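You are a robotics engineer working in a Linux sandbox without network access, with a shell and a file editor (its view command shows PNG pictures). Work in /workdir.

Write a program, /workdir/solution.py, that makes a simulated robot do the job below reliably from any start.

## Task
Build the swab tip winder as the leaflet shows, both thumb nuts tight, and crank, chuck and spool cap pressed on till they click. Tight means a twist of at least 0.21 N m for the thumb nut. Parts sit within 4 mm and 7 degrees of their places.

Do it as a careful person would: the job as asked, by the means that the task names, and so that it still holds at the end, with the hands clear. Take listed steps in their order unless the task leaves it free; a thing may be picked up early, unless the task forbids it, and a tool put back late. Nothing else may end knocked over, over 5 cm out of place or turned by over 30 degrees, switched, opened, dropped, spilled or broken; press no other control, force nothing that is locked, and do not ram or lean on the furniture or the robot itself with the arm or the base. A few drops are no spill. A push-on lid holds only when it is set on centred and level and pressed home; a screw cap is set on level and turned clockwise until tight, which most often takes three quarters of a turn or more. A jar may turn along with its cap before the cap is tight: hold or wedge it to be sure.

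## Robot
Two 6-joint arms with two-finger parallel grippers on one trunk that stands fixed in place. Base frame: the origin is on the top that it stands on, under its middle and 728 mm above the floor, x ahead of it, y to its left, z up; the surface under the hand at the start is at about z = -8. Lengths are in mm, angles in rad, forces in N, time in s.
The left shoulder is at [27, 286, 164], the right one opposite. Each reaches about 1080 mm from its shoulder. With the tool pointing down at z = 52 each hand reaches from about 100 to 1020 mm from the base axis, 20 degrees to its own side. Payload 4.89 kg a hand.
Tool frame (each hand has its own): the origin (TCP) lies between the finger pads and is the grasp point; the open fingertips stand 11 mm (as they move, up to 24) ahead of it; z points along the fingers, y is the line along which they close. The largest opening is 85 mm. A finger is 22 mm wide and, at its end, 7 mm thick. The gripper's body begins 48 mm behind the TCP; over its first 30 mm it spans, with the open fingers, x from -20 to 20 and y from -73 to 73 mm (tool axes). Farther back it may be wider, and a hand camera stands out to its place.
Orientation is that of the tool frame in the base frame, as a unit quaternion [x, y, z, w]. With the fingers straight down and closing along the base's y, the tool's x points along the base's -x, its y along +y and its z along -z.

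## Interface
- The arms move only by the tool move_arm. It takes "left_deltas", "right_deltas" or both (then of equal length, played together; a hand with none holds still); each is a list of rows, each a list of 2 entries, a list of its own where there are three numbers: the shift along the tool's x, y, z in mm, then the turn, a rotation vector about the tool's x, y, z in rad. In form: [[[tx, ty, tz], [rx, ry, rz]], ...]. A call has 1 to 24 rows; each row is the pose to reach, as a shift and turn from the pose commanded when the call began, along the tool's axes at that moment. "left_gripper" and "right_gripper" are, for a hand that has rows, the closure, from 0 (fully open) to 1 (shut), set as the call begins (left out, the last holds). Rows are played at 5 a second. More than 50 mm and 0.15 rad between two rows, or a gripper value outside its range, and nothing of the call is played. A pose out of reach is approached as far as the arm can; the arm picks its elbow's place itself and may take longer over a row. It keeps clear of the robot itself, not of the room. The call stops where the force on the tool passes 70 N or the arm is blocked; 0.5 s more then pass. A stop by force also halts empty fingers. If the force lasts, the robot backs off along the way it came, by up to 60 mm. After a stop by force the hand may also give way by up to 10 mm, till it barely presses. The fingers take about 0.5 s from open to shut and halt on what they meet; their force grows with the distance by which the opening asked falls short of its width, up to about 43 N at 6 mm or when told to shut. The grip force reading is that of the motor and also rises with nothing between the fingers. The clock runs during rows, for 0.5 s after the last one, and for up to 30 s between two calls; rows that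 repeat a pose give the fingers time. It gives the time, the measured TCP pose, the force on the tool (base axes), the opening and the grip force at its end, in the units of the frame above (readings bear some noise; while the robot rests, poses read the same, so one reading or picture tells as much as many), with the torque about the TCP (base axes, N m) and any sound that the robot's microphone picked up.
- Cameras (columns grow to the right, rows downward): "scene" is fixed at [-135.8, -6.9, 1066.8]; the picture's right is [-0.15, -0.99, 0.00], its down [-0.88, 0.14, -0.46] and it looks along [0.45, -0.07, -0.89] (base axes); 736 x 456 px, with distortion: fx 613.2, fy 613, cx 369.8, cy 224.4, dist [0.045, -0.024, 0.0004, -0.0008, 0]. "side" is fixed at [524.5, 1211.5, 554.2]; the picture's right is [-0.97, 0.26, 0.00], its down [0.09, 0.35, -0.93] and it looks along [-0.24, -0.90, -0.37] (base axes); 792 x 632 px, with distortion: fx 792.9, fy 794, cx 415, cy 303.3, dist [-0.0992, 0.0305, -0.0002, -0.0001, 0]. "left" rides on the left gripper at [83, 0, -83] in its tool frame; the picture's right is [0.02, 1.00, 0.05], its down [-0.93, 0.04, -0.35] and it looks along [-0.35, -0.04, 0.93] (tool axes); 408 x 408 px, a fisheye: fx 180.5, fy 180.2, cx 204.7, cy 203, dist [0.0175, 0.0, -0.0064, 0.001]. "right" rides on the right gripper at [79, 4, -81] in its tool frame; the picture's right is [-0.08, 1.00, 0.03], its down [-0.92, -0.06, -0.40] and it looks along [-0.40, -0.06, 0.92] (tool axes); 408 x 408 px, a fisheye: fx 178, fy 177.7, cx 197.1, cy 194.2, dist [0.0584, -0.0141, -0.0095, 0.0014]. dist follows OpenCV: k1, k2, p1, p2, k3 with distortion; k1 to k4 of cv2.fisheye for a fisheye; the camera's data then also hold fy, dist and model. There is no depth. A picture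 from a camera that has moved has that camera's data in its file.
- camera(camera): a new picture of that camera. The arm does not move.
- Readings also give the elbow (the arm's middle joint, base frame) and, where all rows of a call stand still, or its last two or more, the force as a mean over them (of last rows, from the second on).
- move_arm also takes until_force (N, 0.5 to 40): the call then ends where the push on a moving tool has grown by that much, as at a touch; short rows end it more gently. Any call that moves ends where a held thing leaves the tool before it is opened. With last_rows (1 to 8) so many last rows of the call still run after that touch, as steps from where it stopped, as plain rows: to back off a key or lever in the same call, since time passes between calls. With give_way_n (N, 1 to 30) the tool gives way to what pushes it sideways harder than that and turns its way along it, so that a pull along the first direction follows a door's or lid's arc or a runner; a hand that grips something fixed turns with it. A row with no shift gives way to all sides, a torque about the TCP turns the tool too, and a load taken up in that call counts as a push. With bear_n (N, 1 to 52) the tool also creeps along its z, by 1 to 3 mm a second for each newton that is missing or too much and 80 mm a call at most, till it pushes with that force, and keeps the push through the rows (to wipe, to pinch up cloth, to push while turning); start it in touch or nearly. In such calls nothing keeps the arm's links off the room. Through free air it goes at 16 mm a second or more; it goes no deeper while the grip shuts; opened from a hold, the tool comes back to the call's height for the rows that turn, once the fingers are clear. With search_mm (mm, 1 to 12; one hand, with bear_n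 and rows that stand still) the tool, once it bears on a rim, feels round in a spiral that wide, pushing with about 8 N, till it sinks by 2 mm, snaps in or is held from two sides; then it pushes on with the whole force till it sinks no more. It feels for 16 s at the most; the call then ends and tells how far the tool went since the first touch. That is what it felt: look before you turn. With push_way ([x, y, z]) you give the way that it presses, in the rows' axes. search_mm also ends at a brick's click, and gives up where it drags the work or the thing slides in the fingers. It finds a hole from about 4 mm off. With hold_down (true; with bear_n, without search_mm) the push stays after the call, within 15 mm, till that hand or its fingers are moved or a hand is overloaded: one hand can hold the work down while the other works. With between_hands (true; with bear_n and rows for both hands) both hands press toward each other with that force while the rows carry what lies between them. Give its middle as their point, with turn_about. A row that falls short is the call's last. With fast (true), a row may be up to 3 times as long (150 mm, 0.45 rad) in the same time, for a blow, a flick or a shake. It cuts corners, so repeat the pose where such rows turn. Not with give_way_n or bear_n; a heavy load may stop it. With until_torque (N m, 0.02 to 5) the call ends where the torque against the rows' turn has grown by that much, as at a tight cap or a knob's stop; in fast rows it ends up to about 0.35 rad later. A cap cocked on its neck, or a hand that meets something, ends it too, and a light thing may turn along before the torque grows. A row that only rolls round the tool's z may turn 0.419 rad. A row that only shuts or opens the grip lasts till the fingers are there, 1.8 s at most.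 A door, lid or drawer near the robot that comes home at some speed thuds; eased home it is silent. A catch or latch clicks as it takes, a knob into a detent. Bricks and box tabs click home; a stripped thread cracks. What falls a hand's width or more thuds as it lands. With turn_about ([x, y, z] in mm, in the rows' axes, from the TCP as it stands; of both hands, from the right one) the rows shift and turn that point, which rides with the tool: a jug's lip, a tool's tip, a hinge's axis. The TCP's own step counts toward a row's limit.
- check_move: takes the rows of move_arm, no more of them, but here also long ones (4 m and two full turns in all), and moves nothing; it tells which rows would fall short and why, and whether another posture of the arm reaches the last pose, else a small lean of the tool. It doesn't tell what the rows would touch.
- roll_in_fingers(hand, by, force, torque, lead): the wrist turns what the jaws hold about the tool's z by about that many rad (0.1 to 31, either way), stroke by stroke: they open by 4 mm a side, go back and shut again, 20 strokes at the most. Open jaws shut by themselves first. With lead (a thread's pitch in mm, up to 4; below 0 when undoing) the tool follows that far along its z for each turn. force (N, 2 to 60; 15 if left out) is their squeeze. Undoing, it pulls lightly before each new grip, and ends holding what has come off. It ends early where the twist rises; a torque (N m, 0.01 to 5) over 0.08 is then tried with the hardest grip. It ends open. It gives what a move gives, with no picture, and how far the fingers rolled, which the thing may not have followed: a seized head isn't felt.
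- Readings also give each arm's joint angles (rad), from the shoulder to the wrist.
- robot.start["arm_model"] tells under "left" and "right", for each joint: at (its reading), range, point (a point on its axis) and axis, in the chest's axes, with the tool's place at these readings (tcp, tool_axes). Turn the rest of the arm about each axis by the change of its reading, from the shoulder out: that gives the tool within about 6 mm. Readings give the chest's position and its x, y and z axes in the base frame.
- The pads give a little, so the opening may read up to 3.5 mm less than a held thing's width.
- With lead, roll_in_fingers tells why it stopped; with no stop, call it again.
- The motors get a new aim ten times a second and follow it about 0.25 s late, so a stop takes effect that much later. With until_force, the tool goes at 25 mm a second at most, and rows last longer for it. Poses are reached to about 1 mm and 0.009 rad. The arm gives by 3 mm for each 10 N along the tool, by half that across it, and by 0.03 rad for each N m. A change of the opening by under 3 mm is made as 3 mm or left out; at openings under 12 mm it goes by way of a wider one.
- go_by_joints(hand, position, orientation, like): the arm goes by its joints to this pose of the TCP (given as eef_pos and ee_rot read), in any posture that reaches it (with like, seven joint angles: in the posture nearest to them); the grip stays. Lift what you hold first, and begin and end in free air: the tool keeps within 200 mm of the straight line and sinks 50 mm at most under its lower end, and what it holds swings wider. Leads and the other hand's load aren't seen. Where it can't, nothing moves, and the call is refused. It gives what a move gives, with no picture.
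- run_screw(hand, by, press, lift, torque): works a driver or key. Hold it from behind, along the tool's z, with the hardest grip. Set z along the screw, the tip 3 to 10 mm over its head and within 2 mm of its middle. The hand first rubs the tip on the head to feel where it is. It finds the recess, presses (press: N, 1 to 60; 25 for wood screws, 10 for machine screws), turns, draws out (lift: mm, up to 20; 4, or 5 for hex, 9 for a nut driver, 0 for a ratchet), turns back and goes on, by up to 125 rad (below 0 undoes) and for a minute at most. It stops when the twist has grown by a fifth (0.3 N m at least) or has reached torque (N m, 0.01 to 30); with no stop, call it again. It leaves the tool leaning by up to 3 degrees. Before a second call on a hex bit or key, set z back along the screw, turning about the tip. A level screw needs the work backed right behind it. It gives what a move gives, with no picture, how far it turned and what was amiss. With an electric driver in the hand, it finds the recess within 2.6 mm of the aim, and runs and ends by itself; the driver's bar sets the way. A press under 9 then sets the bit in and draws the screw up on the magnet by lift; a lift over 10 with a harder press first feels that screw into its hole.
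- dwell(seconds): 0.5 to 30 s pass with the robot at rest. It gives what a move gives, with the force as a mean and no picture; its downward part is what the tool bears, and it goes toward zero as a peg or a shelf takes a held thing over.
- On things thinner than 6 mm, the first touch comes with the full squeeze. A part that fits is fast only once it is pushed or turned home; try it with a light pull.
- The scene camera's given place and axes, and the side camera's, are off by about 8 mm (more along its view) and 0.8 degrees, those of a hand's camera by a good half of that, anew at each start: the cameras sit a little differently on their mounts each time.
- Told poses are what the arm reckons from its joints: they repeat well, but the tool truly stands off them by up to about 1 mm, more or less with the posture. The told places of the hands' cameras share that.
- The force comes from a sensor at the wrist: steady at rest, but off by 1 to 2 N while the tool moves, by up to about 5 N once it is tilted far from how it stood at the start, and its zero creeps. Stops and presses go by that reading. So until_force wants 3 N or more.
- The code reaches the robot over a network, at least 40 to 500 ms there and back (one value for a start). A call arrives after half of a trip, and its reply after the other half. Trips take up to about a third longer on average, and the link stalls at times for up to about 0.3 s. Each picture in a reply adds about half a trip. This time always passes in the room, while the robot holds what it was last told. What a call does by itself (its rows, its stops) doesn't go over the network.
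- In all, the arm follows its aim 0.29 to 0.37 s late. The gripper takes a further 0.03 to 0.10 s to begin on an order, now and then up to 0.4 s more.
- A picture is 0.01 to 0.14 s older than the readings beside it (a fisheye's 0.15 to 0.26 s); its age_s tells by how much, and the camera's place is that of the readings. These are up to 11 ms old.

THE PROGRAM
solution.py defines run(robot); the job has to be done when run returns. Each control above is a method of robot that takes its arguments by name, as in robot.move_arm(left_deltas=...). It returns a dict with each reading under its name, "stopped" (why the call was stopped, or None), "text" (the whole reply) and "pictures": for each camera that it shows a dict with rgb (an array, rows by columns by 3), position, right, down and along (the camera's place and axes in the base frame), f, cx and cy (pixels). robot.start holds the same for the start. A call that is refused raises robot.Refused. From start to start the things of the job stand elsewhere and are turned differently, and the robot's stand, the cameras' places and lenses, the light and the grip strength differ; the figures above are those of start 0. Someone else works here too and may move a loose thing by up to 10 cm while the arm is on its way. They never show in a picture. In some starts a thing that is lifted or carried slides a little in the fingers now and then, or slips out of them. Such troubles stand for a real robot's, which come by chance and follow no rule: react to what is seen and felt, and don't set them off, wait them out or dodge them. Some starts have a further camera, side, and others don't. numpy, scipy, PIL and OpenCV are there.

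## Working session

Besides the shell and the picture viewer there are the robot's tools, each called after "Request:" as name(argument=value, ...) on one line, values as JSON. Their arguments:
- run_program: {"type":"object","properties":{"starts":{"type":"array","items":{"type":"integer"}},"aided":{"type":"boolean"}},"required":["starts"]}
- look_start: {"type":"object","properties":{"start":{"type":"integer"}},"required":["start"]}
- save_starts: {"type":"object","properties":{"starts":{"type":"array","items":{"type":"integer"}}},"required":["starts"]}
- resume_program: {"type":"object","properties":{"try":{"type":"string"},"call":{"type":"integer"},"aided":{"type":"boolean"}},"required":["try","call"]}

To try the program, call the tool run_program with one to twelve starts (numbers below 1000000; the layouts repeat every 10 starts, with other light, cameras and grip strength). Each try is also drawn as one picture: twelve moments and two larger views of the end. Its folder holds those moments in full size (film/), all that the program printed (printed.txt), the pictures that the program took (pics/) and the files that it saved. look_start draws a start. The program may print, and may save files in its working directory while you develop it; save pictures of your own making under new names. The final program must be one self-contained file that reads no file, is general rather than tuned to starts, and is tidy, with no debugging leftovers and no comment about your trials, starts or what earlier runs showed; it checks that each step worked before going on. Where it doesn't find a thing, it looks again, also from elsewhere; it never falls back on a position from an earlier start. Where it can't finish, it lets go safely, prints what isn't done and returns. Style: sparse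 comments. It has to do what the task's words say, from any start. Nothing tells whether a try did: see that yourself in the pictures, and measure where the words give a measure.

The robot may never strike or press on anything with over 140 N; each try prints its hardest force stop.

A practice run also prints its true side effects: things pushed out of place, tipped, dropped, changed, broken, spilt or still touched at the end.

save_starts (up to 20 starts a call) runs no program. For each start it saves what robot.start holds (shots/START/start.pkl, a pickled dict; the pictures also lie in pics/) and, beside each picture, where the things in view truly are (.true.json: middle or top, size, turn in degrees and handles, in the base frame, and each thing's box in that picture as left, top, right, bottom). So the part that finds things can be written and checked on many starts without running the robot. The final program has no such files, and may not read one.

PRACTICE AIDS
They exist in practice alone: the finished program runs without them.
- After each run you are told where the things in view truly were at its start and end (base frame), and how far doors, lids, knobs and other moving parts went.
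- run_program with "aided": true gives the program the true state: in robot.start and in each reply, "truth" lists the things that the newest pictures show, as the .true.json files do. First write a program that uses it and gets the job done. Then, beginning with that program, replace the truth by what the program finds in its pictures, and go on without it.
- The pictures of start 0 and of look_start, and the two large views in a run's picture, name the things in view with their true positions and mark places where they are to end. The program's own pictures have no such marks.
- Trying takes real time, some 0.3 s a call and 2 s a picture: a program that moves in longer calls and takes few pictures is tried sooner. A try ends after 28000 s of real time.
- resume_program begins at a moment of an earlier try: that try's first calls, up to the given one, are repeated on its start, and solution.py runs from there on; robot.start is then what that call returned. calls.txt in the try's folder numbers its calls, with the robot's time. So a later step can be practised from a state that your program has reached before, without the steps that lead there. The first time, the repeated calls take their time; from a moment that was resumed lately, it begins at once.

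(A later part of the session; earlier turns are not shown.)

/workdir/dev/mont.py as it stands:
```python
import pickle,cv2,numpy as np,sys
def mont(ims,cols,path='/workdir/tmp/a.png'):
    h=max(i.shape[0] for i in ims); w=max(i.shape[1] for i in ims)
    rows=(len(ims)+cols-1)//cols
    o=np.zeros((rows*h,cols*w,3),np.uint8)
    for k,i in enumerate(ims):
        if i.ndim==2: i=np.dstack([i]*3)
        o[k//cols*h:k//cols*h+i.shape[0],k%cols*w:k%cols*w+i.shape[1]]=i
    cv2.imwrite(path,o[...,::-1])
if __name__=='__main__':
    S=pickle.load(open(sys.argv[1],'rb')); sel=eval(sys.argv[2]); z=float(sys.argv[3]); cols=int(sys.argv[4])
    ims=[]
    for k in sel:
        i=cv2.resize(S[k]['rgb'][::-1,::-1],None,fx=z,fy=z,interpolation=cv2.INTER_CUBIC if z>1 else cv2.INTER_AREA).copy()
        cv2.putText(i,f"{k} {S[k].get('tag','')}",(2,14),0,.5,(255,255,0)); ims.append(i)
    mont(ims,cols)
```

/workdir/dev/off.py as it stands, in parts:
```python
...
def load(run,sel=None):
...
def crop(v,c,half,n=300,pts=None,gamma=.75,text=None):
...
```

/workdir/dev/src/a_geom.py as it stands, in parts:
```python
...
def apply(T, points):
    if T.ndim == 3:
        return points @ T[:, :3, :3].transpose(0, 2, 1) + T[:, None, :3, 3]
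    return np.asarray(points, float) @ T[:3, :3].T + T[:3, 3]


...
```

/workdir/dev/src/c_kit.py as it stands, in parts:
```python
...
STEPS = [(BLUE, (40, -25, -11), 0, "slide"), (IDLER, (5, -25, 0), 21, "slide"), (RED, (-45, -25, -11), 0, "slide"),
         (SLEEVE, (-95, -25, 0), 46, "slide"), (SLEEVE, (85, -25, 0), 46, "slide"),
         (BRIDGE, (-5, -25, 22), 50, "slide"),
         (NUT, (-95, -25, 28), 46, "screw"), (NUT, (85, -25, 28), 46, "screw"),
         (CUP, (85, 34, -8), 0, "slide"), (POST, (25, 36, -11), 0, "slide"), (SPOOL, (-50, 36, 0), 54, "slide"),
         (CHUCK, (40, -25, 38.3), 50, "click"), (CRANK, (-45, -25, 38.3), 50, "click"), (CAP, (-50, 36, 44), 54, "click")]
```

Request:
run_program(starts=[2,4], aided=true)

```text
start 2: the program ran to its end; ended at 991 s after 542 calls; force stops 0; side effects: the hand isn't clear of winder crank; picture: runs/010_start2/film.png
truly, at the start (base frame, mm): large red wheel middle [113.0, 85.0, 19.0], turned 133.0 degrees; yellow idler wheel middle [299.0, 144.0, 9.0], turned -27.0 degrees; small blue wheel middle [188.0, 205.0, 30.0], turned 20.0 degrees; spacer sleeve middle [212.0, 331.0, 1.0], turned 170.0 degrees; spacer sleeve middle [101.0, 227.0, 12.0], turned 19.0 degrees; bridge bar middle [226.0, 269.0, 16.0], turned -165.0 degrees; cotton spool middle [445.0, -192.0, 21.0], turned 99.0 degrees; guide post middle [377.0, -342.0, 38.0], turned -76.0 degrees; wetting cup middle [229.0, -240.0, 18.0], turned -108.0 degrees; thumb nut middle [313.0, -311.0, 8.0], turned 125.0 degrees; thumb nut middle [456.0, -293.0, 8.0], turned 170.0 degrees; hand crank middle [293.0, -200.0, 10.0], turned 25.0 degrees; brass chuck middle [209.0, -339.0, -1.0], turned -47.0 degrees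; orange spool cap middle [273.0, -399.0, 9.0], turned 75.0 degrees; small orange t-shirt middle [587.0, 59.0, 22.0], its own corners (two of the hem, then the upper outer ends) [[511.0, 33.0, -8.0], [579.0, 60.0, -8.0], [658.0, -26.0, -9.0], [515.0, 119.0, -9.0]], the middle of its top edge [674.0, 56.0, -5.0], 21% lying open; tip winder leaflet middle [657.0, -334.0, 123.0], turned -74.0 degrees
truly, at the end (base frame, mm): large red wheel middle [228.0, -16.0, 40.0], turned 14.0 degrees; yellow idler wheel middle [239.0, -61.0, 29.0], turned -75.0 degrees; small blue wheel middle [247.0, -92.0, 40.0], turned 120.0 degrees; spacer sleeve middle [216.0, 30.0, 32.0], turned 164.0 degrees; spacer sleeve middle [258.0, -132.0, 32.0], turned -77.0 degrees; bridge bar middle [237.0, -52.0, 45.0], turned -76.0 degrees; cotton spool middle [282.0, 3.0, 42.0], turned -166.0 degrees; guide post middle [299.0, -65.0, 46.0], turned -76.0 degrees; wetting cup middle [229.0, -241.0, 18.0], turned -108.0 degrees; thumb nut middle [314.0, -311.0, 8.0], turned 125.0 degrees; thumb nut middle [456.0, -293.0, 8.0], turned 170.0 degrees; hand crank middle [224.0, -2.0, 77.0], turned -75.0 degrees; brass chuck middle [338.0, -22.0, 10.0], turned 30.0 degrees; orange spool cap middle [282.0, 3.0, 70.0], turned -137.0 degrees; winder base middle [261.0, -50.0, 37.0], turned -76.0 degrees; cream assembly board middle [302.0, -44.0, 3.0], turned -76.0 degrees
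9 -1.06] width 11.5 11.6 42.6 [ 0.8  2.7 -1.4]
 held [ 0.44  0.1  -0.  ] [-0.    0.    0.93] 0.77
 held [ 0.6  -0.06  0.  ] [ 0.    0.   -0.23] 0.76
   #463 t=848.5 move_arm until_force=3 | stopped in row 6 (right hand): touch
 staged [ 0.03 -0.09  2.12] [-2.  -1.2  1.7]
 at [350.38  68.67  19.24] ([351.0, 68.0, 20.0], 0, 58.0, [2.0, 38.0])
left slant 0 fit [351.4   68.83  18.84] 0.71 last [-0.1   0.26] true ([351.0, 68.0, 20.0], 0, 58.0, [2.0, 38.0])
 pick err [ 0.2  -0.1   0.51] [-0.2  -0.11  0.12] [0.31 0.07 0.51] width 22.0 22.0 42.9 [-0.2 -0.2 -0.1]
 held [-1.5   0.34 -0.  ] [-0.    0.    0.06] 0.52
 held [-1.03  0.5   0.  ] [ 0.   -0.   -0.65] 0.56
 plate shift [ 0.64 -1.44  0.  ] 0.41
   #499 t=910.0 move_arm until_force=5 | stopped in row 4 (left hand): touch
  down [0.32 0.1  9.29] [0.3 0.2 0.8] [-0.03, -0.01, -0.02]
   #500 t=913.7 move_arm bear_n=10 search_mm=3 | the left tool went since the first touch: [-0.9, 1.0, -7.4] | stopped in row 3 (left hand): it sank and bears again, or is held from two sides
  search [-0.58  0.4   1.99] [0.3 0.3 1.8] [0.0, -0.02, -0.03]
  press [-0.18  0.1   1.89] [-1.5  2.4 14.7] [0.12, 0.01, -0.03]
   #502 t=918.6 move_arm bear_n=30 | heard: snap
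  press [-0.08 -0.2   0.59] [-2.7  4.4 32.2] [0.18, 0.1, -0.03]
  press [  0.42  -1.5  -12.01] [-2.   3.2 30.3] [0.1, -0.01, -0.01]
 seat [223.93  -1.42  75.55] ([224.0, -2.0, 77.0], 0, -75.0, [59.0, 96.0])
== orange spool cap # 506 924.0
left slant 0 fit [ 273.49 -399.43    7.41] 0.56 last [-0.38 -0.16] true ([273.0, -399.0, 9.0], 0, 75.0, [2.0, 16.0])
 pick err [-0.16  0.68  0.44] [-0.02  0.26 -0.08] [ 0.4   0.4  -0.16] width 20.3 20.5 43.5 [0.  0.3 0.9]
 held [-1.61  0.46  0.  ] [-0.  0.  0.] 0.59
 held [-1.61  0.31  0.  ] [ 0. -0.  0.] 0.79
 plate shift [-0.18 -0.75  0.  ] 0.4
   #535 t=976.4 move_arm until_force=5 | stopped in row 5 (left hand): touch
  down [0.65 0.05 7.66] [-0.5  0.1  0.9] [0.04, -0.06, -0.03]
   #536 t=980.3 move_arm bear_n=10 search_mm=3 | the left tool went since the first touch: [-0.4, 0.4, -7.2] | stopped in row 3 (left hand): it sank and bears again, or is held from two sides
  search [0.45 0.35 0.36] [0.  0.  1.3] [0.03, -0.03, -0.02]
  press [0.45 0.25 0.16] [-3.2  3.8 16.6] [0.06, 0.0, -0.03]
   #538 t=985.1 move_arm bear_n=30 | heard: snap
  press [ 0.15  0.65 -1.04] [-5.4  6.1 29.4] [0.14, 0.07, 0.03]
  press [ 0.35 -0.05 -3.54] [-8.4  9.3 45.7] [0.22, 0.09, 0.01]
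 seat [281.4    3.3   69.92] ([282.0, 3.0, 70.0], 0, -137.0, [63.0, 77.0])

start 4: the program ran to its end; ended at 1711 s after 727 calls; force stops 0; side effects: the hand isn't clear of winder keeper; picture: runs/010_start4/film.png
truly, at the start (base frame, mm): large red wheel middle [259.0, 233.0, 36.0], turned -167.0 degrees; yellow idler wheel middle [404.0, 225.0, 11.0], turned 64.0 degrees; small blue wheel middle [174.0, 245.0, 21.0], turned -118.0 degrees; spacer sleeve middle [366.0, 422.0, 3.0], turned -160.0 degrees; spacer sleeve middle [329.0, 447.0, 3.0], turned 17.0 degrees; bridge bar middle [366.0, 360.0, 18.0], turned -7.0 degrees; cotton spool middle [307.0, -374.0, 12.0], turned -9.0 degrees; guide post middle [237.0, -274.0, 41.0], turned 14.0 degrees; wetting cup middle [193.0, -112.0, 21.0], turned 27.0 degrees; thumb nut middle [91.0, -171.0, -1.0], turned -104.0 degrees; thumb nut middle [330.0, -306.0, 10.0], turned 173.0 degrees; hand crank middle [241.0, -210.0, 14.0], turned -136.0 degrees; brass chuck middle [101.0, -100.0, 1.0], turned -45.0 degrees; orange spool cap middle [366.0, -177.0, 11.0], turned 76.0 degrees; tip winder leaflet middle [487.0, -380.0, 125.0], turned -100.0 degrees; small orange t-shirt middle [602.0, 3.0, 24.0], its own corners (two of the hem, then the upper outer ends) [[523.0, 13.0, -6.0], [596.0, 7.0, -6.0], [630.0, -104.0, -7.0], [564.0, 88.0, -7.0]], the middle of its top edge [679.0, -37.0, -3.0], 21% lying open
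truly, at the end (base frame, mm): large red wheel middle [243.0, 95.0, 43.0], turned -86.0 degrees; yellow idler wheel middle [235.0, 46.0, 48.0], turned -82.0 degrees; small blue wheel middle [227.0, 16.0, 43.0], turned -103.0 degrees; spacer sleeve middle [218.0, -25.0, 35.0], turned -118.0 degrees; spacer sleeve middle [329.0, 447.0, 3.0], turned 17.0 degrees; bridge bar middle [366.0, 359.0, 18.0], turned -7.0 degrees; cotton spool middle [301.0, 89.0, 45.0], turned -89.0 degrees; guide post middle [287.0, 19.0, 49.0], turned 168.0 degrees; wetting cup middle [273.0, -36.0, 30.0], turned -102.0 degrees; thumb nut middle [253.0, 142.0, 58.0], turned 2.0 degrees; thumb nut middle [218.0, -26.0, 58.0], turned -140.0 degrees; hand crank middle [383.0, 50.0, 22.0], turned -11.0 degrees; brass chuck middle [227.0, 16.0, 76.0], turned 52.0 degrees; orange spool cap middle [301.0, 89.0, 74.0], turned 9.0 degrees; winder base middle [258.0, 49.0, 40.0], turned -102.0 degrees; cream assembly board middle [301.0, 34.0, 5.0], turned -102.0 degrees
 [1.0, 32.0]}
left slant 90 fit [ 261.88 -185.5    16.09] 0.69 last [ 0.17 -0.39] true ([262.0, -185.0, 17.0], 92, -23.0, [1.0, 32.0])
 pick err [ 0.21 -0.87 -0.08] [-0.01  0.22  0.26] [-0.26  0.28 -0.36] width 12.1 11.9 41.1 [ 0.8  0.3 -0.1]
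 held [ 0.23 -0.09  0.  ] [-0.    0.   -0.16] 0.72
 held [ 0.2  -0.19 -0.  ] [ 0.  -0.   0.3] 0.84
   #636 t=1526.5 move_arm until_force=3 | stopped in row 7 (left hand): touch
 staged [-0.08  0.03  0.53] [ 0.5  0.  -0.2]
 at [382.97  51.1   11.88] ([383.0, 52.0, 13.0], 91, -12.0, [-3.0, 28.0])
failed no clear way for the right hand
{'name': 'hand crank', 'centre': [383.0, 52.0, 13.0], 'size': [52.0, 23.0, 37.0], 'yaw': -12.0, 'tilt': 91, 'foot_top_z': [-3.0, 28.0]}
left slant 41 fit [383.34  51.67  11.99] 0.74 last [ 0.29 -0.11] true ([383.0, 52.0, 13.0], 91, -12.0, [-3.0, 28.0])
 pick err [0.13 0.21 0.21] [ 0.03 -0.09 -0.23] [0.09 0.33 0.15] width 12.1 11.9 40.7 [-1.1  1.4  0.8]
 held [-0.78 -0.46  0.  ] [0.   0.   0.44] 0.87
 held [-0.64 -0.54  0.  ] [-0.   -0.   -0.86] 0.87
   #681 t=1626.4 move_arm until_force=3 | stopped in row 8 (left hand): touch
 staged [ 0.11  0.19 -0.42] [ 0.2  0.5 -0.8]
 at [382.97  51.1   21.24] ([383.0, 50.0, 22.0], 0, -11.0, [4.0, 41.0])
failed no clear way for the right hand
{'name': 'hand crank', 'centre': [383.0, 50.0, 22.0], 'size': [52.0, 23.0, 37.0], 'yaw': -11.0, 'tilt': 0, 'foot_top_z': [4.0, 41.0]}
== orange spool cap # 687 1636.2
left slant 0 fit [ 367.01 -176.32    9.36] 0.76 last [0.1  0.35] true ([366.0, -177.0, 11.0], 0, 76.0, [4.0, 18.0])
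 pick err [0.15 0.59 0.27] [ 0.21  0.15 -0.21] [ 0.39 -0.59 -0.03] width 20.9 21.1 41.0 [ 0.  -0.2 -0.4]
 held [-0.25  0.46 -0.  ] [-0. -0. -0.] 0.7
 held [-0.53 -0.02 -0.  ] [-0. -0.  0.] 0.71
 plate shift [-1.62  0.96  0.  ] 0.57
   #720 t=1697.2 move_arm until_force=5 | stopped in row 4 (left hand): touch
  down [ 0.32 -0.11  8.15] [-0.4 -0.1  0.2] [0.0, 0.05, 0.0]
   #721 t=1700.5 move_arm bear_n=10 search_mm=3 | the left tool went since the first touch: [-0.5, -0.3, -7.3] | stopped in row 3 (left hand): it sank and bears again, or is held from two sides
  search [-0.18 -0.21  0.75] [-0.3  0.3  0.7] [-0.05, -0.03, -0.03]
  press [-0.08 -0.11  0.45] [-3.6  2.9 14.5] [0.03, 0.04, -0.03]
   #723 t=1705.3 move_arm bear_n=30 | heard: snap
  press [-0.18 -0.41 -1.05] [-7.   5.2 29.6] [0.11, 0.12, -0.05]
  press [ 0.22 -1.01 -3.75] [-8.3  5.4 45.9] [0.11, 0.27, -0.05]
 seat [303.17  87.12  72.94] ([301.0, 89.0, 74.0], 0, 9.0, [67.0, 81.0])
```

```bash
cd /workdir; cut -c1-250 runs/010_start4/printed.txt | grep -v "^{'name" | head -135
```

```text
14 0.9579405128882761 [array([260.14,  47.33,  23.82]), array([259.87,  46.97,  23.65])]
== small blue wheel # 43 71.4
right slant 0 fit [173.95 244.11  20.32] 0.6 last [ 0.08 -0.62] true ([174.0, 245.0, 21.0], 0, -118.0, [-8.0, 50.0])
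 pick err [-0.2  -0.04  0.14] [-0.24 -0.09  0.06] [-0.49 -0.15 -0.16] width 24.5 24.9 40.9 [-0.1  0.1  1.1]
 held [ 0.39 -0.03  0.  ] [-0. -0. -0.] 0.61
 held [ 0.69  1.48 -0.  ] [ 0.  0. -0.] 0.41
 plate shift [0.28 0.34 0.  ] 0.72
   #77 t=139.4 move_arm until_force=5 | stopped in row 4 (right hand): touch
  down [-0.37 -0.04  9.72] [ 0.  -0.1  0.9] [0.01, 0.0, 0.02]
   #78 t=143.0 move_arm bear_n=10 search_mm=3 | the right tool went since the first touch: [0.4, -0.7, -9.9] | stopped in row 3 (right hand): it sank and bears again, or is held from two sides
  search [-0.07 -0.84 -0.28] [ 0.  -0.3  1.3] [0.04, -0.01, -0.02]
 seat [228.71  14.29  42.37] ([229.0, 15.0, 43.0], 0, -101.0, [14.0, 72.0])
== yellow idler wheel # 81 145.7
failed no clear way for the right hand
left slant 0 fit [404.18 225.47  10.09] 0.63 last [0.27 0.54] true ([404.0, 225.0, 11.0], 0, 64.0, [4.0, 19.0])
 pick err [ 0.48  0.09 -0.42] [-0.13 -0.22 -0.01] [0.34 0.49 0.48] width 40.9 41.2 40.6 [-0.1  0.6  0.3]
 held [-1.37  0.03  0.  ] [ 0. -0.  0.] 0.55
 held [ 0.85 -0.15  0.  ] [-0.  0. -0.] 0.08
 plate shift [ 0.24 -0.29  0.  ] 0.82
   #117 t=212.4 move_arm until_force=5 | stopped in row 3 (left hand): touch
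  down [-0.16 -0.72 21.23] [-2.5  6.5 -9.4] [-0.05, 0.01, 0.04]
   #118 t=221.0 move_arm bear_n=10 search_mm=3 | the left tool went since the first touch: [0.4, -1.1, -3.1] | stopped in row 3 (left hand): it sank and bears again, or is held from two sides
  search [ 0.64 -3.42 15.83] [-2.2  6.9 -8.2] [-0.03, 0.05, 0.03]
 seat [235.44  47.11  31.27] ([237.0, 45.0, 48.0], 26, -84.0, [30.0, 65.0])
== large red wheel # 121 223.6
right slant 0 fit [259.71 232.67  33.74] 0.59 last [0.35 0.38] true ([259.0, 233.0, 36.0], 0, -167.0, [7.0, 65.0])
 pick err [0.57 0.   0.43] [ 0.03 -0.11 -0.13] [-0.5  -0.11  0.43] width 53.3 53.6 40.8 [ 0.1 -0.1  0.7]
 held [0.1  0.62 0.  ] [-0. -0.  0.] 0.53
 held [0.07 0.34 0.  ] [0. 0. 0.] 0.57
 plate shift [-0.03  0.17  0.  ] 0.63
   #154 t=295.5 move_arm until_force=5 | stopped in row 5 (right hand): touch
  down [-0.16  0.47  8.43] [0.  0.8 1.6] [0.02, 0.02, -0.01]
   #155 t=299.2 move_arm bear_n=10 search_mm=3 | the right tool went since the first touch: [-0.7, 0.3, -9.7] | stopped in row 3 (right hand): it sank and bears again, or is held from two sides
  search [-0.86  0.67 -1.27] [0.1 0.5 1.5] [0.07, -0.01, 0.0]
 seat [245.01  94.06  42.18] ([245.0, 94.0, 43.0], 0, -86.0, [14.0, 72.0])
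== spacer sleeve # 158 301.8
failed no clear way for the right hand
failed no clear way for the right hand
failed no clear way for the right hand
failed no clear way for the right hand
failed no clear way for the right hand
== spacer sleeve # 168 318.2
left slant 0 fit [366.13 421.75   2.27] 0.91 last [ 0.04 -0.15] true ([366.0, 422.0, 3.0], 0, -160.0, [-8.0, 13.0])
 pick err [-0.65  0.   -1.23] [ 0.16 -0.01  0.23] [ 0.45 -0.7  -0.03] width 16.7 16.9 40.4 [-0.1  0.5  0.1]
 held [-0.38  0.06  0.  ] [-0.  0. -0.] 0.5
 held [-0.45  0.05 -0.  ] [-0. -0. -0.] 0.48
 plate shift [0.4  0.36 0.  ] 0.67
   #204 t=395.9 move_arm until_force=5 | stopped in row 22 (left hand): touch
  down [-0.67  0.71  0.13] [-0.7  0.2  0.4] [-0.12, -0.1, 0.02]
 seat [220.09 -27.96  34.32] ([220.0, -26.0, 35.0], 0, -118.0, [25.0, 46.0])
== bridge bar # 207 398.7
failed no clear way for the right hand
failed no clear way for the right hand
failed no clear way for the right hand
left slant 0 fit [366.51 359.89  17.67] 0.83 last [ 0.22 -0.03] true ([366.0, 360.0, 18.0], 0, -7.0, [15.0, 21.0])
 pick err [ 0.26 -0.52 -0.63] [-0.   -0.    0.33] [-0.21 -0.16  0.27] width 26.8 26.8 40.9 [-0.4  0.   0.1]
 held [0.22 0.05 0.  ] [-0.    0.    0.18] 0.77
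   #264 t=502.2 move_arm | stopped in row 1 (left hand): the held thing left the tool
failed the left hand did not get through
failed no clear way for the right hand
== thumb nut # 269 508.4
left slant 0 fit [  91.79 -170.83   -1.46] 0.65 last [0.22 0.02] true ([91.0, -171.0, -1.0], 0, -104.0, [-8.0, 6.0])
 pick err [-0.02 -0.04 -0.44] [-0.24 -0.09  0.14] [ 0.51 -0.8   0.46] width 28.4 27.8 40.7 [-0.1  0.6 -0.3]
 held [-0.85  0.06  0.  ] [-0.  0. -0.] 0.59
failed no clear way for the right hand
   #292 t=553.9 move_arm left_gripper=0 | heard: thud
left slant 0 fit [360.97  95.13  10.03] 0.67 last [ 0.4  -0.06] true ([361.0, 95.0, 10.0], 0, 100.0, [4.0, 17.0])
 pick err [-0.12 -0.22 -0.05] [0.13 0.09 0.17] [-0.79  0.56 -0.15] width 28.4 27.8 40.9 [-0.2  0.3  0.5]
 held [0.79 0.08 0.  ] [ 0. -0. -0.] 0.67
 held [ 0.81  0.13 -0.  ] [ 0.  0. -0.] 0.54
 plate shift [ 0.7  -1.31  0.  ] 0.77
   #320 t=601.0 move_arm until_force=5 | stopped in row 6 (left hand): touch
  down [0.   0.27 8.51] [ 0.  -1.5 -3.1] [0.03, -0.16, -0.02]
   #321 t=663.2 roll_in_fingers by=25 force=20 torque=0.3 lead=1.5 | fingers rolled: 17.977 | strokes: 7
  roll [-1.2   1.47  7.71] [ 0.  -0.8  0.6] [0.02, -0.05, 0.0]
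([254.0, 142.0, 63.0], 0, 112.0, [56.0, 70.0])
   #323 t=725.0 roll_in_fingers by=25 force=20 torque=0.3 lead=1.5 | fingers rolled: 15.708 | strokes: 6
  roll [-1.6   1.27  4.31] [-0.3 -0.5  0.1] [-0.04, -0.1, 0.0]
([254.0, 142.0, 60.0], 0, -72.0, [53.0, 67.0])
   #325 t=782.6 roll_in_fingers by=25 force=20 torque=0.3 lead=1.5 | fingers rolled: 11.275 | strokes: 6 | stopped: the twist at the wrist rose to the torque asked for
  roll [-1.9   1.57  2.01] [-0.2 -0.1 -0.1] [-0.09, -0.1, 0.01]
([253.0, 142.0, 58.0], 0, 3.0, [51.0, 65.0])
 seat [254.57 141.03  56.93] ([253.0, 142.0, 58.0], 0, 3.0, [51.0, 65.0])
== thumb nut # 329 785.6
left slant 0 fit [ 331.   -306.49    9.75] 0.66 last [ 0.22 -0.23] true ([330.0, -306.0, 10.0], 0, 173.0, [4.0, 17.0])
 pick err [-0.83  0.1  -0.72] [-0.04 -0.11  0.09] [0.67 0.1  0.38] width 28.1 27.8 41.0 [-0.1  0.7 -0.4]
 held [-0.78  0.1  -0.  ] [-0. -0. -0.] 0.64
 held [-0.8   0.06  0.  ] [ 0. -0.  0.] 0.67
 plate shift [-0.44  1.23  0.  ] 0.53
   #355 t=831.3 move_arm until_force=5 | stopped in row 7 (left hand): touch
  down [ 0.18 -0.43  7.41] [0.1 0.3 0.9] [-0.11, -0.08, 0.01]
   #356 t=893.3 roll_in_fingers by=25 force=20 torque=0.3 lead=1.5 | fingers rolled: 18.326 | strokes: 7
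  roll [-0.32  0.17  3.41] [0.  0.2 0.5] [-0.07, -0.08, 0.01]
([219.0, -26.0, 63.0], 0, -172.0, [56.0, 69.0])
   #358 t=955.0 roll_in_fingers by=25 force=20 torque=0.3 lead=1.5 | fingers rolled: 15.708 | strokes: 6
  roll [-1.32  0.67  0.61] [-0.4  0.   0.2] [-0.04, -0.12, 0.02]
([218.0, -26.0, 60.0], 0, 8.0, [53.0, 66.0])
   #360 t=1000.0 roll_in_fingers by=25 force=20 torque=0.3 lead=1.5 | fingers rolled: 8.482 | strokes: 5 | stopped: the twist at the wrist rose to the torque asked for
  roll [-1.42  0.97 -1.79] [-0.2  0.2  0.7] [-0.05, -0.11, 0.01]
([218.0, -25.0, 58.0], 0, -140.0, [51.0, 65.0])
 seat [220.06 -27.91  57.31] ([218.0, -25.0, 58.0], 0, -140.0, [51.0, 65.0])
== wetting cup # 364 1004.3
left slant 0 fit [ 193.54 -112.34   20.71] 0.79 last [0.15 0.03] true ([193.0, -112.0, 21.0], 0, 27.0, [4.0, 38.0])
 pick err [-0.26  0.81  0.4 ] [ 0.2   0.16 -0.29] [ 0.6   0.46 -0.5 ] width 34.4 34.5 40.1 [-0.4  0.7  0.1]
 held [ 0.12  0.01 -0.  ] [0. 0. 0.] 0.76
failed no clear way for the right hand
   #385 t=1043.5 move_arm left_gripper=0 | heard: thud
left slant 0 fit [370.49  39.97  20.64] 0.75 last [0.01 0.06] true ([370.0, 40.0, 21.0], 0, 63.0, [4.0, 38.0])
 pick err [-0.49  0.77  0.43] [-0.14  0.39 -0.39] [-0.76 -0.36  0.43] width 33.1 34.5 40.8 [-0.3  0.3  0.1]
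 held [0.17 0.02 0.  ] [ 0.  0. -0.] 0.63
 held [0.11 0.07 0.  ] [ 0.  0. -0.] 0.83
 plate shift [-2.08  1.69  0.  ] 0.6
  down [-0.15  0.4  -3.14] [-0.2 -0.3  0.3] [-0.04, -0.12, 0.03]
 seat [275.46 -39.3   33.47] ([273.0, -36.0, 30.0], 0, -102.0, [13.0, 48.0])
== guide post # 416 1096.3
left slant 0 fit [ 237.68 -273.64   40.15] 0.58 last [-0.04  0.05] true ([237.0, -274.0, 41.0], 0, 14.0, [7.0, 76.0])
 pick err [-0.   -0.39 -0.79] [0.28 0.16 0.1 ] [-0.38  0.53  0.41] width 16.7 17.2 40.9 [ 0.5  0.8 -0.1]
 held [-0.39  0.12  0.  ] [-0.  0.  0.] 0.54
 held [0.1  1.29 0.  ] [ 0. -0.  0.] 0.37
 plate shift [-1.71  1.16  0.  ] 0.63
   #451 t=1168.0 move_arm until_force=5 | stopped in row 4 (left hand): touch
  down [ 0.09 -0.5   9.85] [-0.2 -0.2  0.6] [-0.04, -0.01, 0.04]
   #452 t=1174.3 move_arm bear_n=10 search_mm=3 | the left tool went since the first touch: [-1.7, 2.9, -10.2] | stopped in row 3 (left hand): it sank and bears again, or is held from two sides
  search [-1.51  2.3  -0.45] [-0.3  0.   0.8] [-0.11, -0.07, 0.01]
 seat [288.83  16.69  47.96] ([286.0, 19.0, 49.0], 0, 168.0, [14.0, 84.0])
== cotton spool # 455 1176.9
left slant 0 fit [ 307.26 -374.06   12.09] 0.7 last [-0.14 -0.26] true ([307.0, -374.0, 12.0], 0, -9.0, [-8.0, 32.0])
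 pick err [-0.2  -0.11 -0.36] [-0.11 -0.02 -0.2 ] [1.02 0.89 0.34] width 44.5 45.2 40.4 [ 0.4  0.9 -0.2]
 held [-1.54  0.07  0.  ] [ 0. -0. -0.] 0.69
 held [-1.52  0.13 -0.  ] [ 0. -0. -0.] 0.71
 plate shift [-1.89  0.74  0.  ] 0.59
   #488 t=1238.5 move_arm until_force=5 | stopped in row 7 (left hand): touch
  down [ 0.08  0.28 41.24] [ 0.  -0.1 -0.5] [-0.09, 0.03, 0.0]
   #489 t=1244.3 move_arm bear_n=10 search_mm=3 | the left tool went since the first touch: [-0.4, 0.5, -15.5] | stopped in row 3 (left hand): it sank and bears again, or is held from two sides
  search [-0.62  0.68  0.14] [-0.4 -0.5  1. ] [-0.09, -0.02, 0.01]
```

```bash
cd /workdir; cut -c1-220 runs/010_start2/printed.txt | grep -v "^{'name" | grep -v "pick err" | head -100
```

```text
14 0.9321281138723467 [array([260.67, -49.5 ,  21.48]), array([260.42, -50.32,  22.08])]
== small blue wheel # 43 71.2
right slant 0 fit [187.32 205.    29.59] 0.54 last [-0.35 -0.28] true ([188.0, 205.0, 30.0], 0, 20.0, [2.0, 58.0])
 held [ 0.47  0.42 -0.  ] [-0. -0.  0.] 0.51
 held [0.15 0.52 0.  ] [-0.  0. -0.] 0.49
 plate shift [0.22 0.04 0.  ] 0.75
   #71 t=122.8 move_arm until_force=5 | stopped in row 4 (right hand): touch
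  down [-0.13 -0.34  7.68] [ 0.1  0.  -0.4] [0.01, -0.05, 0.0]
   #72 t=128.7 move_arm bear_n=10 search_mm=3 | the right tool went since the first touch: [0.7, -1.0, 0.1] | stopped in row 3 (right hand): it sank and bears again, or is held from two sides
  search [ 0.57 -1.44 -1.02] [-0.3  1.2  0.7] [-0.01, 0.01, 0.0]
 seat [247.01 -92.11  40.39] ([247.0, -92.0, 40.0], 0, 120.0, [12.0, 69.0])
== yellow idler wheel # 75 131.3
left slant 0 fit [299.51 145.26   7.96] 0.55 last [0.3 0.2] true ([299.0, 144.0, 9.0], 0, -27.0, [2.0, 16.0])
 held [-2.52  0.42  0.  ] [-0. -0.  0.] 0.6
 held [-2.65  0.47  0.  ] [-0. -0. -0.] 0.7
 plate shift [0.45 0.04 0.  ] 0.56
   #102 t=183.4 move_arm until_force=5 | stopped in row 5 (left hand): touch
  down [-0.38 -0.05 17.15] [-0.4  0.2 -0.2] [0.02, 0.04, 0.0]
   #103 t=189.6 move_arm bear_n=10 search_mm=3 | the left tool went since the first touch: [-0.5, 0.9, -0.1] | stopped in row 3 (left hand): it sank and bears again, or is held from two sides
  search [-1.08  0.95 -0.45] [ 0.3 -0.2  1.6] [-0.01, 0.02, 0.0]
 seat [238.98 -60.54  29.55] ([239.0, -60.0, 30.0], 0, -75.0, [22.0, 37.0])
== large red wheel # 106 192.2
left slant 0 fit [112.37  85.39  17.99] 0.51 last [-0.34 -0.21] true ([113.0, 85.0, 19.0], 0, 133.0, [-10.0, 47.0])
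 held [0.12 0.68 0.  ] [ 0. -0.  0.] 0.49
 held [0.35 0.03 0.  ] [-0.  0.  0.] 0.33
 plate shift [ 0.7 -0.   0. ] 0.58
   #133 t=246.9 move_arm until_force=5 | stopped in row 8 (left hand): touch
  down [-0.22 -0.29  0.42] [-0.1  0.3  1.3] [-0.03, 0.11, -0.01]
 seat [227.47 -15.34  40.09] ([228.0, -15.0, 40.0], 0, 14.0, [12.0, 69.0])
== spacer sleeve # 136 249.5
right slant 0 fit [212.28 330.15   0.76] 0.76 last [ 0.55 -0.87] true ([212.0, 331.0, 1.0], 0, 170.0, [-10.0, 11.0])
 held [0.09 0.25 0.  ] [-0. -0.  0.] 0.32
 held [-0.18  0.08  0.  ] [ 0. -0. -0.] 0.36
 plate shift [ 1.1  -0.94  0.  ] 0.55
   #163 t=302.6 move_arm until_force=5 | stopped in row 10 (right hand): touch
  down [ 0.13  0.19 25.61] [-0.8  0.2 -0.3] [0.04, -0.01, 0.0]
   #164 t=309.6 move_arm bear_n=10 search_mm=3 | the right tool went since the first touch: [-0.7, 1.0, 0.0] | stopped in row 3 (right hand): it sank and bears again, or is held from two sides
  search [-0.67  1.29  0.21] [-0.2 -0.2  0.5] [0.05, -0.04, 0.02]
 seat [215.99  29.81  32.  ] ([216.0, 31.0, 32.0], 0, 164.0, [22.0, 43.0])
== spacer sleeve # 167 312.4
right slant 0 fit [101.22 227.04  12.22] 0.81 last [0.3  0.49] true ([101.0, 227.0, 12.0], 0, 19.0, [2.0, 22.0])
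 held [0.01 0.16 0.  ] [ 0. -0. -0.] 0.4
 held [-0.18  0.2   0.  ] [-0. -0. -0.] 0.45
 plate shift [0.23 0.13 0.  ] 0.74
   #195 t=364.4 move_arm until_force=5 | stopped in row 21 (right hand): touch
  down [0.03 0.01 0.18] [-0.2 -0.4 -0.1] [0.06, 0.03, 0.0]
 seat [ 257.36 -132.79   32.63] ([258.0, -132.0, 32.0], 0, -77.0, [22.0, 43.0])
== bridge bar # 198 367.2
right slant 0 fit [226.93 268.49  16.1 ] 0.77 last [ 0.41 -0.13] true ([227.0, 269.0, 16.0], 0, -165.0, [13.0, 18.0])
 held [-0.71  0.22 -0.  ] [-0.   -0.   -0.21] 0.82
 held [-0.63  0.22  0.  ] [-0.    0.   -0.18] 0.85
 plate shift [ 0.42 -0.04  0.  ] 0.61
   #231 t=431.5 move_arm until_force=5 | stopped in row 11 (right hand): touch
  down [0.44 0.24 6.11] [ 0.3 -0.7  1.3] [0.11, 0.01, 0.0]
   #232 t=435.1 move_arm bear_n=10 search_mm=3 | the right tool went since the first touch: [-0.8, -0.2, -5.6] | stopped in row 3 (right hand): it sank and bears again, or is held from two sides
  search [-0.46  0.04  0.51] [ 0.3 -0.7  1.7] [0.09, 0.05, 0.0]
 seat [236.66 -51.46  45.36] ([237.0, -52.0, 45.0], 0, -76.0, [43.0, 48.0])
== thumb nut # 235 437.8
   #237 t=447.6 move_arm left_gripper=0 | left hand out of reach, approached as far as the arm can: row 19 (row 19: the arm would meet the other arm; short by 7.0 mm and 0.0 rad)
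failed the left hand did not get through
   #240 t=451.1 move_arm left_gripper=0 | left hand out of reach, approached as far as the arm can: row 2 (row 2: the arm would meet the other arm; short by 4.0 mm and 0.0 rad)
failed the left hand did not get through
   #241 t=452.1 move_arm left_gripper=0 | left hand out of reach, approached as far as the arm can: row 1 (row 1: the arm would meet the other arm; short by 40.0 mm and 0.0 rad)
   #243 t=454.1 move_arm | right hand out of reach, approached as far as the arm can: row 1 (row 1: the arm would meet the other arm; short by 33.0 mm and 0.0 rad)
failed the right hand did not get through
   #244 t=455.1 move_arm left_gripper=0 | left hand out of reach, approached as far as the arm can: row 1 (row 1: the arm would meet the other arm; short by 40.0 mm and 0.0 rad)
   #246 t=457.0 move_arm | right hand out of reach, approached as far as the arm can: row 1 (row 1: the arm would meet the other arm; short by 37.0 mm and 0.0 rad)
failed the right hand did not get through
   #247 t=458.0 move_arm left_gripper=0 | left hand out of reach, approached as far as the arm can: row 1 (row 1: the arm would meet the other arm; short by 40.0 mm and 0.0 rad)
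   #249 t=459.9 move_arm | right hand out of reach, approached as far as the arm can: row 1 (row 1: the arm would meet the other arm; short by 38.0 mm and 0.0 rad)
failed the right hand did not get through
   #250 t=460.9 move_arm left_gripper=0 | left hand out of reach, approached as far as the arm can: row 1 (row 1: the arm would meet the other arm; short by 40.0 mm and 0.0 rad)
== thumb nut # 251 460.9
   #252 t=462.8 move_arm | right hand out of reach, approached as far as the arm can: row 1 (row 1: the arm would meet the other arm; short by 38.0 mm and 0.0 rad)
failed the right hand did not get through
   #253 t=463.9 move_arm left_gripper=0 | left hand out of reach, approached as far as the arm can: row 1 (row 1: the arm would meet the other arm; short by 40.0 mm and 0.0 rad)
   #255 t=465.8 move_arm | right hand out of reach, approached as far as the arm can: row 1 (row 1: the arm would meet the other arm; short by 38.0 mm and 0.0 rad)
failed the right hand did not get through
   #256 t=466.8 move_arm left_gripper=0 | left hand out of reach, approached as far as the arm can: row 1 (row 1: the arm would meet the other arm; short by 40.0 mm and 0.0 rad)
   #258 t=468.8 move_arm | right hand out of reach, approached as far as the arm can: row 1 (row 1: the arm would meet the other arm; short by 38.0 mm and 0.0 rad)
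failed the right hand did not get through
   #259 t=469.8 move_arm left_gripper=0 | left hand out of reach, approached as far as the arm can: row 1 (row 1: the arm would meet the other arm; short by 40.0 mm and 0.0 rad)
   #261 t=471.7 move_arm | right hand out of reach, approached as far as the arm can: row 1 (row 1: the arm would meet the other arm; short by 38.0 mm and 0.0 rad)
failed the right hand did not get through
   #262 t=472.7 move_arm left_gripper=0 | left hand out of reach, approached as far as the arm can: row 1 (row 1: the arm would meet the other arm; short by 40.0 mm and 0.0 rad)
   #264 t=474.6 move_arm | right hand out of reach, approached as far as the arm can: row 1 (row 1: the arm would meet the other arm; short by 38.0 mm and 0.0 rad)
failed the right hand did not get through
   #265 t=475.6 move_arm left_gripper=0 | left hand out of reach, approached as far as the arm can: row 1 (row 1: the arm would meet the other arm; short by 40.0 mm and 0.0 rad)
== wetting cup # 266 475.6
   #267 t=478.6 move_arm | right hand out of reach, approached as far as the arm can: row 1 (row 1: the arm would meet the other arm; short by 38.0 mm and 0.0 rad)
failed the right hand did not get through
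   #268 t=479.6 move_arm left_gripper=0 | left hand out of reach, approached as far as the arm can: row 1 (row 1: the arm would meet the other arm; short by 40.0 mm and 0.0 rad)
   #270 t=482.4 move_arm | right hand out of reach, approached as far as the arm can: row 1 (row 1: the arm would meet the other arm; short by 38.0 mm and 0.0 rad)
failed the right hand did not get through
   #271 t=483.4 move_arm left_gripper=0 | left hand out of reach, approached as far as the arm can: row 1 (row 1: the arm would meet the other arm; short by 40.0 mm and 0.0 rad)
   #273 t=486.2 move_arm | right hand out of reach, approached as far as the arm can: row 1 (row 1: the arm would meet the other arm; short by 38.0 mm and 0.0 rad)
failed the right hand did not get through
   #274 t=487.2 move_arm left_gripper=0 | left hand out of reach, approached as far as the arm can: row 1 (row 1: the arm would meet the other arm; short by 40.0 mm and 0.0 rad)
   #276 t=490.0 move_arm | right hand out of reach, approached as far as the arm can: row 1 (row 1: the arm would meet the other arm; short by 38.0 mm and 0.0 rad)
failed the right hand did not get through
```

```bash
cd /workdir/dev; cut -c1-200 ../runs/010_start4/printed.txt | grep -v "^{'name" | grep -v "pick err" | sed -n 126,165p; cat > v2.py <<'E'
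from off import *
rig,V,X=load((10,4),lambda k,s:'side' in s['tag'])
S=pickle.load(open('../runs/010_start4/shots.pkl','rb')); K={k.name:k for k,*_ in STEPS}
ims=[]
for v in V:
    if 'part' not in S[v.k]: continue
    k=K[v.tag.split('side ')[1]]; c=apply(S[v.k]['part'],X['scale']*k.shape.middle)
    ims.append(crop(v,c,42,330,text=v.tag,gamma=.55))
mont(ims,5)
E
python3 v2.py
```

```text
left slant 41 fit [ 101.34 -100.48    0.23] 0.75 last [-0.16 -0.19] true ([101.0, -100.0, 1.0], 90, -45.0, [-8.0, 9.0])
 held [-0.31 -0.13  0.  ] [ 0. -0. -0.] 0.94
 held [-0.35 -0.11 -0.  ] [-0.  0.  0.] 0.95
   #524 t=1314.0 move_arm until_force=3 | stopped in row 6 (left hand): touch
 staged [0.09 0.16 1.06] [0.3 1.4 1.2]
 at [382.97  51.1   16.16] ([383.0, 52.0, 17.0], 0, 78.0, [4.0, 30.0])
left slant 0 fit [383.53  51.46  16.81] 0.8 last [ 0.33 -0.05] true ([383.0, 52.0, 17.0], 0, 78.0, [4.0, 30.0])
 held [-0.3   0.02 -0.  ] [-0.  0.  0.] 0.93
   #545 t=1351.2 move_arm | stopped in row 3 (left hand): the held thing left the tool
failed the left hand did not get through
left slant 0 fit [382.9   51.26  16.9 ] 0.79 last [ 0.21 -0.1 ] true ([382.0, 52.0, 17.0], 0, 75.0, [4.0, 30.0])
 held [0.05 0.06 0.  ] [-0. -0.  0.] 0.89
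 held [0.31 0.15 0.  ] [-0.  0.  0.] 0.65
 plate shift [-1.2   1.33  0.  ] 0.47
   #574 t=1400.0 move_arm until_force=5 | stopped in row 6 (left hand): touch
  down [ 0.21 -0.7   3.58] [-0.3  1.   1.1] [-0.1, 0.0, -0.01]
  press [ 0.01 -0.7   3.18] [-1.8  1.6 13.2] [0.05, 0.04, 0.01]
   #576 t=1404.8 move_arm bear_n=30 | heard: snap
  press [ 0.71 -1.6  -5.62] [-2.3  2.4 24.2] [0.02, 0.02, 0.05]
  press [  1.61  -3.   -16.02] [-3.7  1.  44.1] [0.14, -0.06, 0.0]
 seat [228.66  14.37  73.79] ([227.0, 15.0, 76.0], 1, 53.0, [63.0, 90.0])
== hand crank # 580 1410.7
left slant 90 fit [ 241.8  -210.54   12.88] 0.67 last [0.06 0.1 ] true ([241.0, -210.0, 13.0], 91, -134.0, [-3.0, 28.0])
 held [-0.09  0.1   0.  ] [-0.    0.   -0.06] 0.41
   #606 t=1470.3 move_arm | stopped in row 13 (left hand): the held thing left the tool
failed the left hand did not get through
left slant 90 fit [ 261.88 -185.5    16.09] 0.69 last [ 0.17 -0.39] true ([262.0, -185.0, 17.0], 92, -23.0, [1.0, 32.0])
 held [ 0.23 -0.09  0.  ] [-0.    0.   -0.16] 0.72
 held [ 0.2  -0.19 -0.  ] [ 0.  -0.   0.3] 0.84
   #636 t=1526.5 move_arm until_force=3 | stopped in row 7 (left hand): touch
 staged [-0.08  0.03  0.53] [ 0.5  0.  -0.2]
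 at [382.97  51.1   11.88] ([383.0, 52.0, 13.0], 91, -12.0, [-3.0, 28.0])
failed no clear way for the right hand
left slant 41 fit [383.34  51.67  11.99] 0.74 last [ 0.29 -0.11] true ([383.0, 52.0, 13.0], 91, -12.0, [-3.0, 28.0])
 held [-0.78 -0.46  0.  ] [0.   0.   0.44] 0.87
 held [-0.64 -0.54  0.  ] [-0.   -0.   -0.86] 0.87
   #681 t=1626.4 move_arm until_force=3 | stopped in row 8 (left hand): touch
 staged [ 0.11  0.19 -0.42] [ 0.2  0.5 -0.8]
 at [382.97  51.1   21.24] ([383.0, 50.0, 22.0], 0, -11.0, [4.0, 41.0])
failed no clear way for the right hand
```

View /workdir/tmp/a.png

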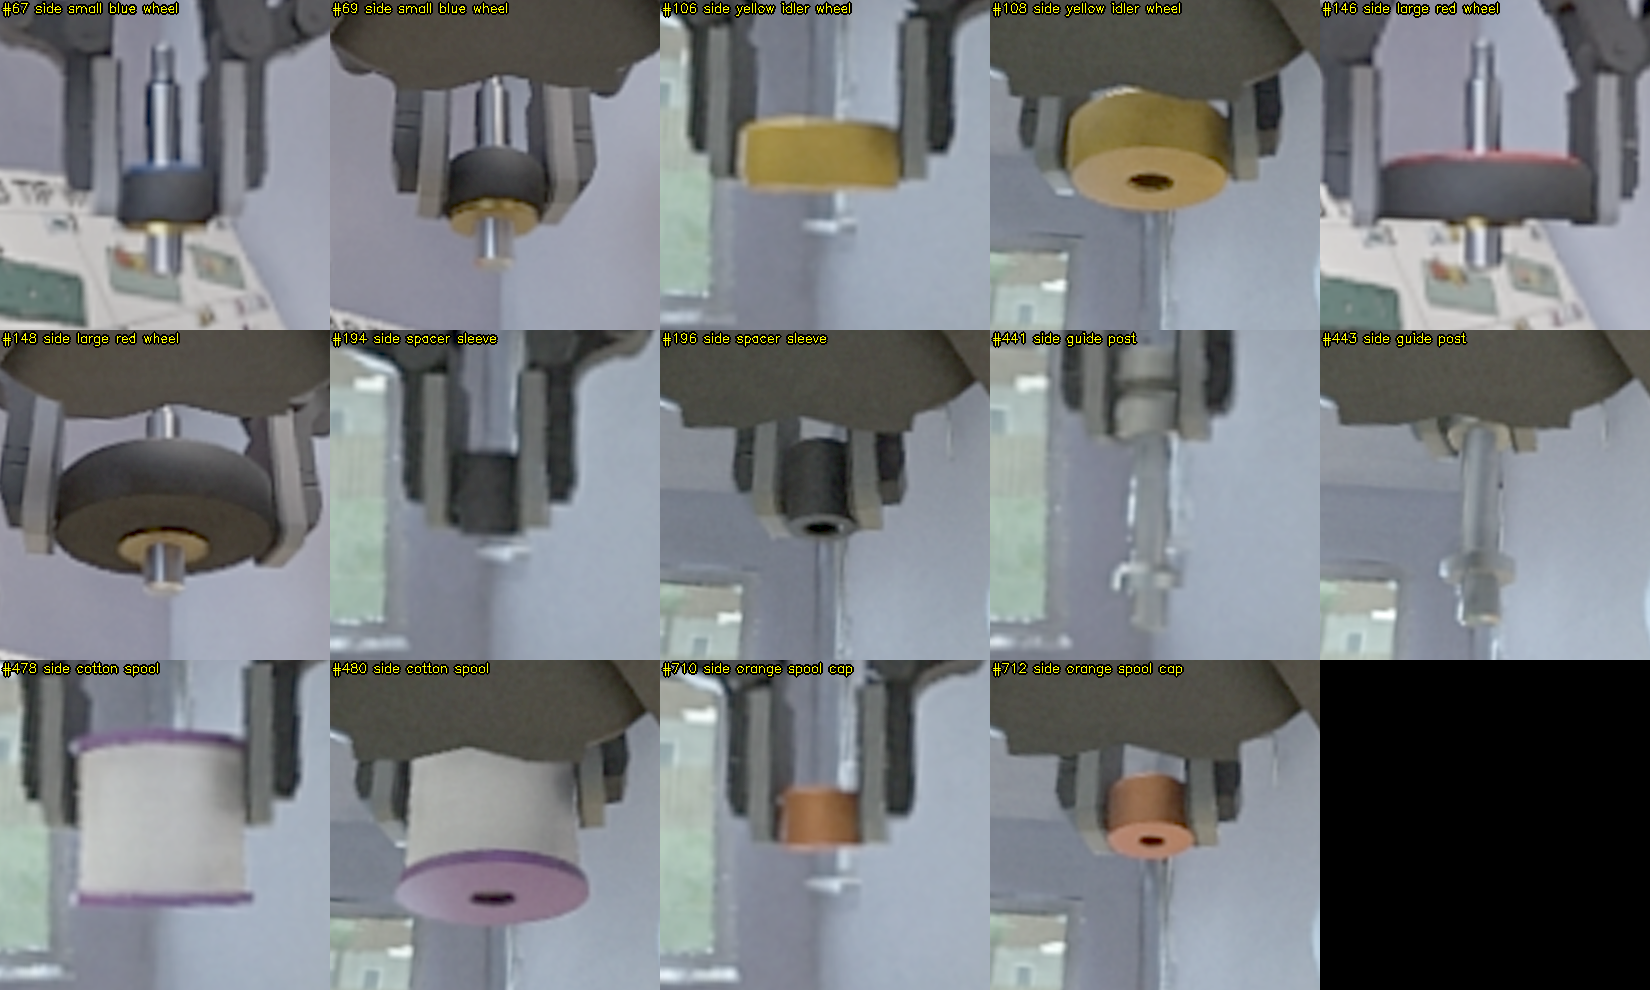

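```bash
cd /workdir/runs; for d in 010_start2 010_start4; do ls -l --time-style=full-iso $d | cut -c24-; ls -l --time-style=full-iso $d/pics | awk 'NR%30==2{print $7,$9}'; done; head -5 010_start4/calls.txt | cut -c1-200; du -sh .; df -h /workdir | tail -1
```

```text
t    10936 1970-01-01 00:00:00.000000000 +0000 calls.txt
t      842 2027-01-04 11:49:05.601358209 +0000 extra.pkl
t     4096 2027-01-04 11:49:21.513397255 +0000 film
t  1767609 1970-01-01 00:00:00.000000000 +0000 film.png
t    12288 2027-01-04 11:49:05.553518572 +0000 pics
t    17892 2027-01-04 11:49:05.561396672 +0000 printed.txt
t 69413073 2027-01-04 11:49:05.597396674 +0000 shots.pkl
t    56809 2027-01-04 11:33:10.403352524 +0000 solution.py
00:00:00.000000000 000_left.json
00:00:00.000000000 040_right.json
00:00:00.000000000 103_left.json
00:00:00.000000000 199_right.json
00:00:00.000000000 273_right.json
00:00:00.000000000 321_left.json
00:00:00.000000000 396_left.json
00:00:00.000000000 456_right.json
00:00:00.000000000 492_right.json
00:00:00.000000000 561_left.json

t    15139 1970-01-01 00:00:00.000000000 +0000 calls.txt
t      842 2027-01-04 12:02:09.690133284 +0000 extra.pkl
t     4096 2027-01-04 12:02:39.749426430 +0000 film
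t  1577373 1970-01-01 00:00:00.000000000 +0000 film.png
t    16384 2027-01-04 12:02:09.606786999 +0000 pics
t    16309 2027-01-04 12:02:09.637425330 +0000 printed.txt
t 94060629 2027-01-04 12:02:09.685425331 +0000 shots.pkl
t    56809 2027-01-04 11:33:10.476392839 +0000 solution.py
00:00:00.000000000 000_left.json
00:00:00.000000000 041_right.json
00:00:00.000000000 105_left.json
00:00:00.000000000 185_right.json
00:00:00.000000000 250_right.json
00:00:00.000000000 288_left.json
00:00:00.000000000 361_left.json
00:00:00.000000000 421_left.json
00:00:00.000000000 498_right.json
00:00:00.000000000 563_left.json
00:00:00.000000000 639_left.json
00:00:00.000000000 692_left.json
00:00:00.000000000 746_left.json
1 1.1 s move_arm
2 3.5 s move_arm
3 4.9 s move_arm
4 6.9 s move_arm
5 9.3 s move_arm
607M	.
/dev/vda        252G  2.1G   80G   3% /
```

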